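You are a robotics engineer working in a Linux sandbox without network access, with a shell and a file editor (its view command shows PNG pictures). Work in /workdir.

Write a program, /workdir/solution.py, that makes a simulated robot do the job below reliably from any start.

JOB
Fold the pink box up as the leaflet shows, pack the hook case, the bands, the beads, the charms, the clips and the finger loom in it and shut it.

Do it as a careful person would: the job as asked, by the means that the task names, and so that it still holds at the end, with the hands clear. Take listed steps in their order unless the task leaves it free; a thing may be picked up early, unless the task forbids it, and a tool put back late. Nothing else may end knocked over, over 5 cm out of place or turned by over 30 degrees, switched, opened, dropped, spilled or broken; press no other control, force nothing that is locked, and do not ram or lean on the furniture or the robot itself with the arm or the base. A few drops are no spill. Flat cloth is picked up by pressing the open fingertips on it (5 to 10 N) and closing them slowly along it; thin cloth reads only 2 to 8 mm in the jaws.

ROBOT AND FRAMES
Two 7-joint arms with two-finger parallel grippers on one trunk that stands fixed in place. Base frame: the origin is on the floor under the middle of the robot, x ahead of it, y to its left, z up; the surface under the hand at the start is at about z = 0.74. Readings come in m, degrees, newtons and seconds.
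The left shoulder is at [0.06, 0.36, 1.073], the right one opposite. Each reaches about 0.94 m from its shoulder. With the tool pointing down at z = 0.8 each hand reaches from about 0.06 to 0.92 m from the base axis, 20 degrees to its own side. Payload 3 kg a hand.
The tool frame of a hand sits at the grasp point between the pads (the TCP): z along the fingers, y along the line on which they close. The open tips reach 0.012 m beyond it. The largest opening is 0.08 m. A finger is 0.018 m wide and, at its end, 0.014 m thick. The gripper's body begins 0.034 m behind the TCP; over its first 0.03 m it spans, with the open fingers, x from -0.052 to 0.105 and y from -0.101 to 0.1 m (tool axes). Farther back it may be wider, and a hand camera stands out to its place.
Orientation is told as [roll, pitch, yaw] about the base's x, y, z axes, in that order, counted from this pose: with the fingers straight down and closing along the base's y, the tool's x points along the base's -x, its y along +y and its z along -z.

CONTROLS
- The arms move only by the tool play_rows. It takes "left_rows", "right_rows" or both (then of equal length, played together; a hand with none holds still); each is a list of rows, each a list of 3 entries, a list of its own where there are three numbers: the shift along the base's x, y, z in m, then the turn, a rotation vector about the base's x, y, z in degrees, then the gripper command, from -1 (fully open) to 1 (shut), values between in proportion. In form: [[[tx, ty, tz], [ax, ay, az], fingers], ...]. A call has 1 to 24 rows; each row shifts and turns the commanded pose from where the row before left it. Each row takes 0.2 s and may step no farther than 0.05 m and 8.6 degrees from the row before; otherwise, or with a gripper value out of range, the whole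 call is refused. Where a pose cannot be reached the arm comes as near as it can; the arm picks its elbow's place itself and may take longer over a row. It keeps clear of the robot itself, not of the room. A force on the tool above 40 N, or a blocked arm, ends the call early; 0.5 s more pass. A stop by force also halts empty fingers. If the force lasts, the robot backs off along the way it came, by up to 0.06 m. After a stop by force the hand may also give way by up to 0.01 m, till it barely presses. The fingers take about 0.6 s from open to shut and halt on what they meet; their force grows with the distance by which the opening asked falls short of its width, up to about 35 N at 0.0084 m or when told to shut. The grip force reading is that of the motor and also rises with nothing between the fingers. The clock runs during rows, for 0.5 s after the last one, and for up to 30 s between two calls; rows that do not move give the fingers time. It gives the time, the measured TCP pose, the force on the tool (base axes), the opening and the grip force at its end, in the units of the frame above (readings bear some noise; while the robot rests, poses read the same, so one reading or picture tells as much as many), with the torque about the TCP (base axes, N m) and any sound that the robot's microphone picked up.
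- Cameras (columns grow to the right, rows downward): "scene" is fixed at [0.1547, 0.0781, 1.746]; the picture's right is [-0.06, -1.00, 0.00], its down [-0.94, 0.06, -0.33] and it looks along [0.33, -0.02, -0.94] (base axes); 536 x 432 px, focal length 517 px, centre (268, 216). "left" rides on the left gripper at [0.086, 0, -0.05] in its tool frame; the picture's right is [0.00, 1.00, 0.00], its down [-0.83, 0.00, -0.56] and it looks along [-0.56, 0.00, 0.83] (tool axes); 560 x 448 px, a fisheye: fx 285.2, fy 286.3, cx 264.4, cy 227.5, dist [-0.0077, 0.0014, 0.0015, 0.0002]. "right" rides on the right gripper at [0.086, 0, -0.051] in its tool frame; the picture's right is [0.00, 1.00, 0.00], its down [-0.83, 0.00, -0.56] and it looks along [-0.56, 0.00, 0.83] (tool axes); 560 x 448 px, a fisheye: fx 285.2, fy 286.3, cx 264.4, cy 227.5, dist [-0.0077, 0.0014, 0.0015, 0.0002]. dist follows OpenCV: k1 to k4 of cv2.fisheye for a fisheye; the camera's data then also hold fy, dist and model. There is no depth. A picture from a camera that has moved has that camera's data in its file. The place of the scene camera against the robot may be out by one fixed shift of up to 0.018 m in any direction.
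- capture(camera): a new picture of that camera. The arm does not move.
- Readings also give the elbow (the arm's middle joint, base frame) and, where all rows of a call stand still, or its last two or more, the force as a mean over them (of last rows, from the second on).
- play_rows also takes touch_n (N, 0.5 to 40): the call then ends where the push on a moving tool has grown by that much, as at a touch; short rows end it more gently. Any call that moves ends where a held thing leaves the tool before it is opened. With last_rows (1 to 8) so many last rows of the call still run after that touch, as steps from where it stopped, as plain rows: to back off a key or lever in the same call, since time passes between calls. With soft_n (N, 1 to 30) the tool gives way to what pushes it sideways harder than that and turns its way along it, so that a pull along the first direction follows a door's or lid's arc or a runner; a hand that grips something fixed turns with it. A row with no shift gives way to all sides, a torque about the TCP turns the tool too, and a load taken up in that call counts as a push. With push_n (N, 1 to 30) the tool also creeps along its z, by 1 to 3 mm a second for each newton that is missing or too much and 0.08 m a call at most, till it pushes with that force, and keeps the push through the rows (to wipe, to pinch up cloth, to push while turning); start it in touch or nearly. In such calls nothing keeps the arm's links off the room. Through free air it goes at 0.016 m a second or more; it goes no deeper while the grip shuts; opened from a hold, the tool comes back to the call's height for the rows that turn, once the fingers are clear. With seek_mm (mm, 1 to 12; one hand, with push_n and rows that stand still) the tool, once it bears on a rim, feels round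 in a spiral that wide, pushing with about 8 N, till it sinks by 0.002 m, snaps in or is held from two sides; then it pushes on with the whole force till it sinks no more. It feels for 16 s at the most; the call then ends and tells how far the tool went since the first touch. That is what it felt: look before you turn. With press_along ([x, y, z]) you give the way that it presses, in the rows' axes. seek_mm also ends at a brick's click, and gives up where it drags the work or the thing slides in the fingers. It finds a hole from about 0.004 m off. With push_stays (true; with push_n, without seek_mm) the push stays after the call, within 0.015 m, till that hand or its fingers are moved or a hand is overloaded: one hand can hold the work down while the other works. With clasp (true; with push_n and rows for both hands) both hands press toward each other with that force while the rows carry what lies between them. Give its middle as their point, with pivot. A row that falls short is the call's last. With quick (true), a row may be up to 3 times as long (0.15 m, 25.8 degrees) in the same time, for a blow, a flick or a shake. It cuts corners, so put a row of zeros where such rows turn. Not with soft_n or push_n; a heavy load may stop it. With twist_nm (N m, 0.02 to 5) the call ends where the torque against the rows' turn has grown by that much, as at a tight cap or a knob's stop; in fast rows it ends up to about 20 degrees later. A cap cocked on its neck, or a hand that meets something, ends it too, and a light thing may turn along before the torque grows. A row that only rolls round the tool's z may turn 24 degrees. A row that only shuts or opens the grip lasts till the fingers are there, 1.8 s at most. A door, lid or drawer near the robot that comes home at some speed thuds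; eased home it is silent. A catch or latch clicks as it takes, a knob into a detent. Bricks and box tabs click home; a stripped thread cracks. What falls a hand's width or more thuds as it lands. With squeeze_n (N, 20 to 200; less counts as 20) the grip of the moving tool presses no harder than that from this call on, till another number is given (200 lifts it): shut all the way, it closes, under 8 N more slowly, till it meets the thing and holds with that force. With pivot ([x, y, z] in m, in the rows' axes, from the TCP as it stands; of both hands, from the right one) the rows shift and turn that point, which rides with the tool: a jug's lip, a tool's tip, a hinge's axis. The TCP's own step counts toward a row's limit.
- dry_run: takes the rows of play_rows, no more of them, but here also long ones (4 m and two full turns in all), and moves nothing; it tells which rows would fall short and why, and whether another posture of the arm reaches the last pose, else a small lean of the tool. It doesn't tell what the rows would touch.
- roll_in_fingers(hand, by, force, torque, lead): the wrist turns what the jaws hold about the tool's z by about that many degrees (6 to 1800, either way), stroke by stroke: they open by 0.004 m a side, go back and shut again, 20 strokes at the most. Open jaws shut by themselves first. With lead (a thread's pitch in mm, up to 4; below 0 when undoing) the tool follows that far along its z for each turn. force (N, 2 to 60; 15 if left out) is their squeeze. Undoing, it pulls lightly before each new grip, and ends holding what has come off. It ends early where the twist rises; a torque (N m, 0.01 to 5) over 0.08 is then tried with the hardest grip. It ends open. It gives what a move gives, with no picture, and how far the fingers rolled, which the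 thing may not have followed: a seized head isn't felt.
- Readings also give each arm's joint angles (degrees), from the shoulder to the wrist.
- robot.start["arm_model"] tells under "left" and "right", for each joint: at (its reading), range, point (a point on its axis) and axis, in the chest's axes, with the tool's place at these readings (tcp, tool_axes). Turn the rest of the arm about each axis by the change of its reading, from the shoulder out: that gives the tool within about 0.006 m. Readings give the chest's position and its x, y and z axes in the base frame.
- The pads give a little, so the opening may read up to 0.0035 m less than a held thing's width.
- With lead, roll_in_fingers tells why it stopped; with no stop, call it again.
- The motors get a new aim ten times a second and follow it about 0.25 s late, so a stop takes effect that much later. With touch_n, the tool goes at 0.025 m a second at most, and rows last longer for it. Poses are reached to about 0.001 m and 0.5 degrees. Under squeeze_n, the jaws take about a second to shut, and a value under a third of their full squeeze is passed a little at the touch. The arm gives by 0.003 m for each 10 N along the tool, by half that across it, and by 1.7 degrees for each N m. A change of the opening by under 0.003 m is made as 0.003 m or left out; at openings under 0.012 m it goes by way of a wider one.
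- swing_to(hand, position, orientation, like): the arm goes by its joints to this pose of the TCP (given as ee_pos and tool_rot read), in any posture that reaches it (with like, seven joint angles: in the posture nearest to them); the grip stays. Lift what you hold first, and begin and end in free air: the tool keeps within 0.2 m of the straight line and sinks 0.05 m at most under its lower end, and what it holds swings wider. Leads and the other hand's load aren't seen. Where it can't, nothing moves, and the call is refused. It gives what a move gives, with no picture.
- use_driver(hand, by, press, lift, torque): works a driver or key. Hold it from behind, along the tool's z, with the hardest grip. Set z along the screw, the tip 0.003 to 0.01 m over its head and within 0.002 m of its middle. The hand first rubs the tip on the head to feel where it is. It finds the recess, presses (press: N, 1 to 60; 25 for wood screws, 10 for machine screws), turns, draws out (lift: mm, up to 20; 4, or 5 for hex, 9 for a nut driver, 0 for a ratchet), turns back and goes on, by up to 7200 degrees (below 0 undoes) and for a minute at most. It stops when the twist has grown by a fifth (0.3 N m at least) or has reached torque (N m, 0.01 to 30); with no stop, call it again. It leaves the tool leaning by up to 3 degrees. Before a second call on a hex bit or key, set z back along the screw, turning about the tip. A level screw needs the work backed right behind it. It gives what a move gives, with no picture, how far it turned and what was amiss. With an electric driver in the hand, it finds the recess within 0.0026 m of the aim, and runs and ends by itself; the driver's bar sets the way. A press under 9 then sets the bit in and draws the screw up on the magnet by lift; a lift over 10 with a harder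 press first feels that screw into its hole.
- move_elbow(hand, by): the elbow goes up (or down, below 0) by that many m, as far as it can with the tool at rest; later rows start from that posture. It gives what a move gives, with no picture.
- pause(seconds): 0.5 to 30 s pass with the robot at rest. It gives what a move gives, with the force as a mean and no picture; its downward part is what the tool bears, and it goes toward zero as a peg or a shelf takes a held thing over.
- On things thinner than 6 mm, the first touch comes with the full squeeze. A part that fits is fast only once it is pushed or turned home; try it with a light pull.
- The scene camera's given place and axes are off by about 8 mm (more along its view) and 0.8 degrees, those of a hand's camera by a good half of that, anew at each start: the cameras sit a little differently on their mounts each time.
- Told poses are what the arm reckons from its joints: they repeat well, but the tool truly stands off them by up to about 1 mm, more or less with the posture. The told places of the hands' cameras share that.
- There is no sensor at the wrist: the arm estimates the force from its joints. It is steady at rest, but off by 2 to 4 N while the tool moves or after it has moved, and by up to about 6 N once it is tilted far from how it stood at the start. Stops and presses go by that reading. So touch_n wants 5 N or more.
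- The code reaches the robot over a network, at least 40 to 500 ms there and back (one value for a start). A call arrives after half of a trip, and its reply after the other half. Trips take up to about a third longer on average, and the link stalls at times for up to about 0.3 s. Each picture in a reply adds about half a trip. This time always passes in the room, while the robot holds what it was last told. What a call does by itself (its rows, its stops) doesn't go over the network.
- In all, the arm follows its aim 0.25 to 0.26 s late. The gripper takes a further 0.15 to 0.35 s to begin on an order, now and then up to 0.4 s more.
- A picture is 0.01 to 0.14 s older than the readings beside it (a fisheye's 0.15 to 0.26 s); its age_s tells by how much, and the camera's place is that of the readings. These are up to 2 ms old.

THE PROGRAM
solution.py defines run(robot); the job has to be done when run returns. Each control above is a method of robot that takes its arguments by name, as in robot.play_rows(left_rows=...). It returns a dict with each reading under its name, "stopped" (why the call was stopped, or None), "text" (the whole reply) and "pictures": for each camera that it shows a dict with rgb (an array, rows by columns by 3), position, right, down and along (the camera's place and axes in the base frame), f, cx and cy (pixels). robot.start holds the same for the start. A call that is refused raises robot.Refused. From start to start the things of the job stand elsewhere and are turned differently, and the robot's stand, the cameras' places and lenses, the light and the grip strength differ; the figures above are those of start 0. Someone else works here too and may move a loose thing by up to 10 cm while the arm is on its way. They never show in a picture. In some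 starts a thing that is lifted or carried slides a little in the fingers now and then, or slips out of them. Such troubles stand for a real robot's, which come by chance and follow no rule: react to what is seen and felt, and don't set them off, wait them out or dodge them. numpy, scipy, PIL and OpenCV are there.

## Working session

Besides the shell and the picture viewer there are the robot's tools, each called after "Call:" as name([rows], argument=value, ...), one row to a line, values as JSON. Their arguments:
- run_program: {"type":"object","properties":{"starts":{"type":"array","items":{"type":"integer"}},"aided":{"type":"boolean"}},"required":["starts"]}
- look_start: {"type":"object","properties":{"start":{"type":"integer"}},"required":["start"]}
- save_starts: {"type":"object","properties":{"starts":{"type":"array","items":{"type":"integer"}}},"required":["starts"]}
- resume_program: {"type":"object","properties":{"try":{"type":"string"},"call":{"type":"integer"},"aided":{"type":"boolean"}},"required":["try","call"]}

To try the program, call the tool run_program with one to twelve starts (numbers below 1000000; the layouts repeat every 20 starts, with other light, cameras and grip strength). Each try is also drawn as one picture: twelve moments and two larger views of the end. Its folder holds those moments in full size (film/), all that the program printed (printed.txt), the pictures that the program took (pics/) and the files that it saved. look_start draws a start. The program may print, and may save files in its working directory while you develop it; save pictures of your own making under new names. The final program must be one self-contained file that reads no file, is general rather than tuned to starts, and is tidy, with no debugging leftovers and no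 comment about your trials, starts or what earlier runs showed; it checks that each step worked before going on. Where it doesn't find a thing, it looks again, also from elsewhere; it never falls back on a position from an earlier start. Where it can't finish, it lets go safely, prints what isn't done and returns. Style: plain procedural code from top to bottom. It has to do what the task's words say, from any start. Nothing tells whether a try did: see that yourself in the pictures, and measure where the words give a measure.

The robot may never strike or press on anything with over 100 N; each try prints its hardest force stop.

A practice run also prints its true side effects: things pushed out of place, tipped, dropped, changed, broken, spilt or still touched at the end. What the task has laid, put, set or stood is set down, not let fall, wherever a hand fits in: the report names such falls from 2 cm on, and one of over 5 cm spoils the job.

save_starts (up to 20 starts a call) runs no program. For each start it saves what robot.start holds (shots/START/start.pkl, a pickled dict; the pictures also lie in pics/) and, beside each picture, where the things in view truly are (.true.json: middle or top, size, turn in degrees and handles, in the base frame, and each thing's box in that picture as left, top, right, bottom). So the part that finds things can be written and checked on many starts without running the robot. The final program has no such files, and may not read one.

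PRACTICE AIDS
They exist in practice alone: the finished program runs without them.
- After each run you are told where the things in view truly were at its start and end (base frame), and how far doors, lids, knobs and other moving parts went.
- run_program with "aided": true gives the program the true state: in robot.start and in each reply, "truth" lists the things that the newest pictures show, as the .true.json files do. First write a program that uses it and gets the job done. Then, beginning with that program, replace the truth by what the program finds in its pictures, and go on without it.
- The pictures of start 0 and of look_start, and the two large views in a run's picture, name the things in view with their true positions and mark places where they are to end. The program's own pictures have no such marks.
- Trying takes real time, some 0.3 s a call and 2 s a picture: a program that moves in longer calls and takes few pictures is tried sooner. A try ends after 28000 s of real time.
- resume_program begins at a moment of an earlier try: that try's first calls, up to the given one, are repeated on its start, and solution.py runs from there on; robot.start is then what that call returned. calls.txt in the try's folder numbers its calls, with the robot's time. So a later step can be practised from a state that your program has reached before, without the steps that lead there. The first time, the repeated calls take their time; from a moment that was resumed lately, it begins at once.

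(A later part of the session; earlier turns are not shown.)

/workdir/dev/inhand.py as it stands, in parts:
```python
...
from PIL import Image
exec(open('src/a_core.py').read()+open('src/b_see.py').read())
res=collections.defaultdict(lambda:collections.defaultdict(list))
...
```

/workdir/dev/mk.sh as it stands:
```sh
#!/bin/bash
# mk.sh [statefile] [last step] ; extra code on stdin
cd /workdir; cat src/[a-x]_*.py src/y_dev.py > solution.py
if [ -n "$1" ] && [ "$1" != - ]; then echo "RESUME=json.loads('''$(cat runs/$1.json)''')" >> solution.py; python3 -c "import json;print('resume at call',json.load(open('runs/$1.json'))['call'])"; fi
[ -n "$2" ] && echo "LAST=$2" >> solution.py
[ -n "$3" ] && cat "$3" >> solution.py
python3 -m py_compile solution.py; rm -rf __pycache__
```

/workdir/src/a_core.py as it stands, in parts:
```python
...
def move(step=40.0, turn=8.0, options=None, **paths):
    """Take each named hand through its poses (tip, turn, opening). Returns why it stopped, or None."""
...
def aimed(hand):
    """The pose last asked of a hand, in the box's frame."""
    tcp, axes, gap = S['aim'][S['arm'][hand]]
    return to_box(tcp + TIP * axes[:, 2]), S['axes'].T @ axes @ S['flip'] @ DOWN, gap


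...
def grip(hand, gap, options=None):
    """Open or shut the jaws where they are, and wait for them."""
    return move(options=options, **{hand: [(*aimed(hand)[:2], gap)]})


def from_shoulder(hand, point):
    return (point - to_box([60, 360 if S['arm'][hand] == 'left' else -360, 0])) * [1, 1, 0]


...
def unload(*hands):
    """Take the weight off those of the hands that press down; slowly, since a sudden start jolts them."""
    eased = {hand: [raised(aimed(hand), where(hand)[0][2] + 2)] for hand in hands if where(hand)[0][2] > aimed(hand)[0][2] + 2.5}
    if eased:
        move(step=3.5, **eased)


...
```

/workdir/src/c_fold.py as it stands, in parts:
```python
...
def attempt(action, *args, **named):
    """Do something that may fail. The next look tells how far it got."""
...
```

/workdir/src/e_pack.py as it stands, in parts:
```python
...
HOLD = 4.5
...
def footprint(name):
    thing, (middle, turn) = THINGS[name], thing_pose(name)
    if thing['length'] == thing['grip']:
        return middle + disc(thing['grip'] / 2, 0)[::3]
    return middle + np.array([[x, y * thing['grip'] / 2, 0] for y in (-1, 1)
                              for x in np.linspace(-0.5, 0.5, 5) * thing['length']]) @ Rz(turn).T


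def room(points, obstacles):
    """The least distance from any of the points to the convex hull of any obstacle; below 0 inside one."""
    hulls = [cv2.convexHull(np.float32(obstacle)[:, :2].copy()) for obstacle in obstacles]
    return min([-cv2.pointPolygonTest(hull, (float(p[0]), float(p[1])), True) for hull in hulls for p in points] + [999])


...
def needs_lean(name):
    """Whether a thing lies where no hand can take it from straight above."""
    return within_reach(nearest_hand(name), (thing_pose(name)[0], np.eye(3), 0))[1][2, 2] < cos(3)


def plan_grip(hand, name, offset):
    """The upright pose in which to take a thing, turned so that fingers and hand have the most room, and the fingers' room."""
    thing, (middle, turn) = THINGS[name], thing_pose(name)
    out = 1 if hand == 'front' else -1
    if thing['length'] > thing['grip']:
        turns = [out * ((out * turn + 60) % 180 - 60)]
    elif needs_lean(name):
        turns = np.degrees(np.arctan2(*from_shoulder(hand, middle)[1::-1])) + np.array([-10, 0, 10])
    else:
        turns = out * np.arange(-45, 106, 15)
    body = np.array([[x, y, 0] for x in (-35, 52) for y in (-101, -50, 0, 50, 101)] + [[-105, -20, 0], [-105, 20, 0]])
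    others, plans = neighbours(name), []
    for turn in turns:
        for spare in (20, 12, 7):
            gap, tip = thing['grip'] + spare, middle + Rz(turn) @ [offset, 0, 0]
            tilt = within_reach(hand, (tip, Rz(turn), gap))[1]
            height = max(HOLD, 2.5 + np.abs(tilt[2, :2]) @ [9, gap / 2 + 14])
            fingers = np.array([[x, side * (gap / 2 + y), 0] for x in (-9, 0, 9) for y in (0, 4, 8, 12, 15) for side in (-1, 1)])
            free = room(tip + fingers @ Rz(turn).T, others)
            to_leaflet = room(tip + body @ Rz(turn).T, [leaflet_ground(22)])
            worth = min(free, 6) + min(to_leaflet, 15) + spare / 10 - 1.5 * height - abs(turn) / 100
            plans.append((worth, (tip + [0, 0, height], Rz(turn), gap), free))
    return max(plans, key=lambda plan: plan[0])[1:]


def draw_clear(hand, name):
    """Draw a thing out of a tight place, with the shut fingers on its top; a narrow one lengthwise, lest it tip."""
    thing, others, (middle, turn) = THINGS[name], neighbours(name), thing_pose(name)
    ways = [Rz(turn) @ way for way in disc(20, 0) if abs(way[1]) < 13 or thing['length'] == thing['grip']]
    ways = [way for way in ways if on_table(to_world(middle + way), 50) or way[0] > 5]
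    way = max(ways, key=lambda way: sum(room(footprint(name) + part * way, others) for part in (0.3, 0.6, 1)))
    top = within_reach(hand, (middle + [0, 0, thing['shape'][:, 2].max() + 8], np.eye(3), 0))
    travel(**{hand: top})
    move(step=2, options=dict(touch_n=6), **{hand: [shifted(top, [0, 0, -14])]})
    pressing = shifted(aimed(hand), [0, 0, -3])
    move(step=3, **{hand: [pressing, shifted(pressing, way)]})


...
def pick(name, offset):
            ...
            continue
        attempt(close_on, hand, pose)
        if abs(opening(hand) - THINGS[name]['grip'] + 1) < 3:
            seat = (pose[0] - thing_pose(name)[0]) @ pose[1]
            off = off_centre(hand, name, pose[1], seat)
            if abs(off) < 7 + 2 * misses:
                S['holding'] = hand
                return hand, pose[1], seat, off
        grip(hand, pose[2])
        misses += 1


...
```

```bash
cd /workdir; python3 - <<'E'
import re
p='src/e_pack.py'; s=open(p).read()
s=s.replace("height = max(HOLD, 2.5 + np.abs(tilt[2, :2]) @ [9, gap / 2 + 14])","height = max(HOLD, np.abs(tilt[2, :2]) @ [9, gap / 2 + 14])")
s=s.replace("""    way = max(ways, key=lambda way: sum(room(footprint(name) + part * way, others) for part in (0.3, 0.6, 1)))
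""","""    way = max(ways, key=lambda way: sum(min(room(footprint(name) + part * way, others), 25) for part in (0.3, 0.6, 1))
              + min(np.linalg.norm(from_shoulder(hand, middle + way)), 315))
""")
s=s.replace("""        grip(hand, pose[2])
        misses += 1
""","""        attempt(move, **{hand: [(aimed(hand)[0] + [0, 0, 4 * needs_lean(name)], aimed(hand)[1], pose[2])]})
        misses += 1
""")
open(p,'w').write(s)
p='src/a_core.py'; s=open(p).read()
s=s.replace("move(step=3.5, **eased)","move(step=2.8, **eased)")
open(p,'w').write(s)
E
python3 dev/mont.py runs/087_start318 'pics/3[4-9]*' 2>&1 | tail -1; grep -n -B2 INHAND runs/087_start318/log.txt | grep cap | head -20; ls runs/087_start318/pics | grep png | tr '\n' ' '; cat dev/mont.py
```

```text
['342_left.png', '346_left.png', '349_left.png', '350_right.png', '352_left.png', '353_right.png', '355_left.png', '360_left.png', '362_left.png', '372_left.png', '376_left.png', '378_left.png', '389_left.png', '393_left.png', '395_left.png']
25-[21] cap left   |[ 10 112   1] 24 0
28-[23] cap left   |[ 10 112   1] 24 0
41-[34] cap right   |[  8 113   2] 23 0
44-[36] cap right   |[  8 113   2] 23 0
57-[47] cap left   |[  8 113   2] 23 0
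60-[49] cap left   |[  8 113   2] 23 0
336-[301] cap left   |[0 0 2] -0 0
353-[314] cap left   |[0 0 2] -0 0
356-[316] cap left   |[0 0 2] -0 0
372-[330] cap left   |[0 0 2] -0 0
375-[332] cap left   |[0 0 2] -0 0
391-[346] cap left   |[0 0 2] -0 0
394-[348] cap left   |[0 0 2] -0 0
411-[363] cap right   |[0 0 1] -0 0
414-[365] cap right   |[0 0 1] -0 0
426-[375] cap right   |[0 0 1] -0 0
429-[377] cap right   |[0 0 1] -0 0
441-[387] cap right   |[0 0 1] -0 0
444-[389] cap right   |[0 0 1] -0 0
456-[399] cap right   |[0 0 1] -0 0
000_left.png 000_right.png 000_scene.png 005_left.png 006_right.png 009_left.png 010_right.png 012_left.png 013_right.png 016_left.png 017_right.png 021_left.png 026_left.png 028_left.png 037_right.png 042_right.png 045_right.png 053_left.png 058_left.png 061_left.png 068_left.png 069_right.png 085_left.png 087_right.png 104_left.png 105_right.png 108_left.png 109_right.png 111_left.png 112_right.png 134_left.png 135_right.png 157_left.png 158_right.png 167_left.png 168_right.png 187_left.png 188_right.png 207_left.png 208_right.png 214_left.png 215_right.png 238_left.png 239_right.png 263_left.png 264_right.png 272_left.png 273_right.png 295_left.png 296_right.png 317_left.png 318_right.png 338_left.png 339_right.png 342_left.png 346_left.png 349_left.png 350_right.png 352_left.png 353_right.png 355_left.png 360_left.png 362_left.png 372_left.png 376_left.png 378_left.png 389_left.png 393_left.png 395_left.png 407_right.png 411_right.png 413_right.png 419_right.png 423_right.png 425_right.png 432_right.png 436_right.png 438_right.png 444_right.png 448_right.png 450_right.png 457_right.png 461_right.png 463_right.png 471_left.png 472_right.png 474_left.png 475_right.png 488_left.png 511_left.png 512_right.png 514_left.png 515_right.png 517_scene.png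 import sys,glob
from PIL import Image
import numpy as np
d=sys.argv[1]; pat=sys.argv[2]; crop=[int(v) for v in sys.argv[3].split(',')] if len(sys.argv)>3 else None; sc=float(sys.argv[4]) if len(sys.argv)>4 else 1; cols=int(sys.argv[5]) if len(sys.argv)>5 else 3
fs=[f for f in sorted(glob.glob(f'{d}/{pat}.png')) if '/000_' not in f]
ims=[Image.open(f).convert('RGB') for f in fs]
if crop: ims=[i.crop(crop) for i in ims]
ims=[i.resize((int(i.width*sc),int(i.height*sc)),Image.LANCZOS) for i in ims]
w=max(i.width for i in ims);h=max(i.height for i in ims); cols=min(cols,len(ims)); rows=-(-len(ims)//cols)
o=Image.new('RGB',(w*cols,h*rows))
for k,i in enumerate(ims): o.paste(i,(k%cols*w,k//cols*h))
o.save('/workdir/view/m.png'); print([f.split('/')[-1] for f in fs])
```

```bash
cd /workdir; python3 dev/mont.py runs/087_start318 'pics/3[467][26]_left*' 0,0,560,448 0.6 3; python3 - <<'E'
from PIL import Image
fs=['026_left','058_left','346_left','360_left','376_left','393_left']
o=Image.new('RGB',(3*420,2*336))
for k,f in enumerate(fs): o.paste(Image.open(f'/workdir/runs/087_start318/pics/{f}.png').convert('RGB').resize((420,336)),(k%3*420,k//3*336))
o.save('/workdir/view/m.png')
E
```

```text
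['342_left.png', '346_left.png', '362_left.png', '372_left.png', '376_left.png']
```

View /workdir/view/m.png

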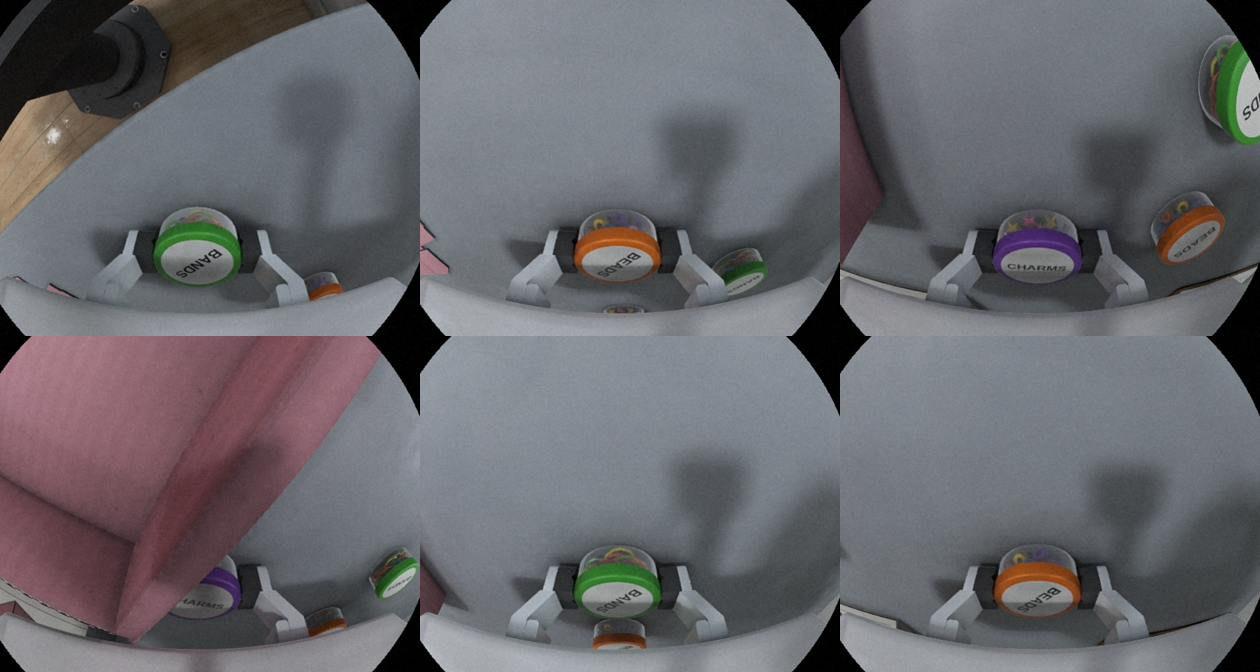

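```bash
cd /workdir; cat dev/inhand.py
```

```text
import sys,glob,json,re,collections
import numpy as np,cv2
from PIL import Image
exec(open('src/a_core.py').read()+open('src/b_see.py').read())
res=collections.defaultdict(lambda:collections.defaultdict(list))
for d in sorted(glob.glob('runs/08[01]_*')):
    L=open(d+'/log.txt').read().split('\n'); pics=[p for p in sorted(glob.glob(d+'/pics/*.png')) if '/000_' not in p]
    J={j['n']:j for j in map(json.loads,open(d+'/joints.txt'))}
    st=sorted(glob.glob(d+'/state*.json'))[-1]; S['mount']={k:np.array(v) for k,v in json.load(open(st))['S']['mount'].items()}
    k=-1; step=0
    for i,l in enumerate(L):
        m=re.match(r'\[(\d+)\] STEP (\d)',l)
        if m: step=int(m[2])
        m=re.match(r'\[(\d+)\] cap (\w+)',l)
        if not m: continue
        k+=1
        h=re.match(r'INHAND (\D+) (-?\d+) (\d+)',L[i+1])
        if not h: continue
        name,arm=h[1].rstrip(' -'),m[2]; name=name.strip()
        pic=json.load(open(pics[k][:-4]+'.json')); pic['rgb']=np.array(Image.open(pics[k]).convert('RGB'))
        view=prepare(pic,arm); S['last']=J[int(m[1])-1]; tip,axes=measured(arm)
        if axes[2,2]>-0.995: continue
        offset={'finger loom':-13,'hook case':-12}.get(name,0)*(step==6)
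        up=axes@DOWN
        hue,strength,value=cv2.split(cv2.cvtColor(view['rgb'],cv2.COLOR_RGB2HSV)); lo,hi=THINGS[name]['hue']
        mask=np.uint8((hue>lo)&(hue<hi)&(strength>.3)&(value>25))
        W={}
        w=np.full(mask.shape,-1,np.int32)
        for o in colour_outlines(view,name,0.3): cv2.fillConvexPoly(w,o,1)
        W['hull']=w
        for nm,kk in (('open7',7),('open11',11)):
            mm=cv2.morphologyEx(mask,cv2.MORPH_CLOSE,np.ones((3,3))); cs=cv2.findContours(mm,cv2.RETR_EXTERNAL,cv2.CHAIN_APPROX_SIMPLE)[0]
            f=np.zeros_like(mask); cv2.drawContours(f,cs,-1,1,-1); W['fill']=f.astype(np.int32)*2-1
        sh=np.arange(-30,31,2); C=[]
        for s in sh:
            c=np.zeros(mask.shape,np.uint8); cv2.fillConvexPoly(c,cv2.convexHull(np.int32(project(view,tip+(THINGS[name]['shape']+[s-offset,0,-4.5])@up.T))),1); C.append(c)
        for nm,w in W.items(): res[name][nm].append(int(sh[np.argmax([np.sum(w*c) for c in C])]))
for n in res:
    for v in res[n]: print(n,v,sorted(collections.Counter(res[n][v]).items()))
```

```bash
cd /workdir; dev/mk.sh
```

```text
(no output)
```

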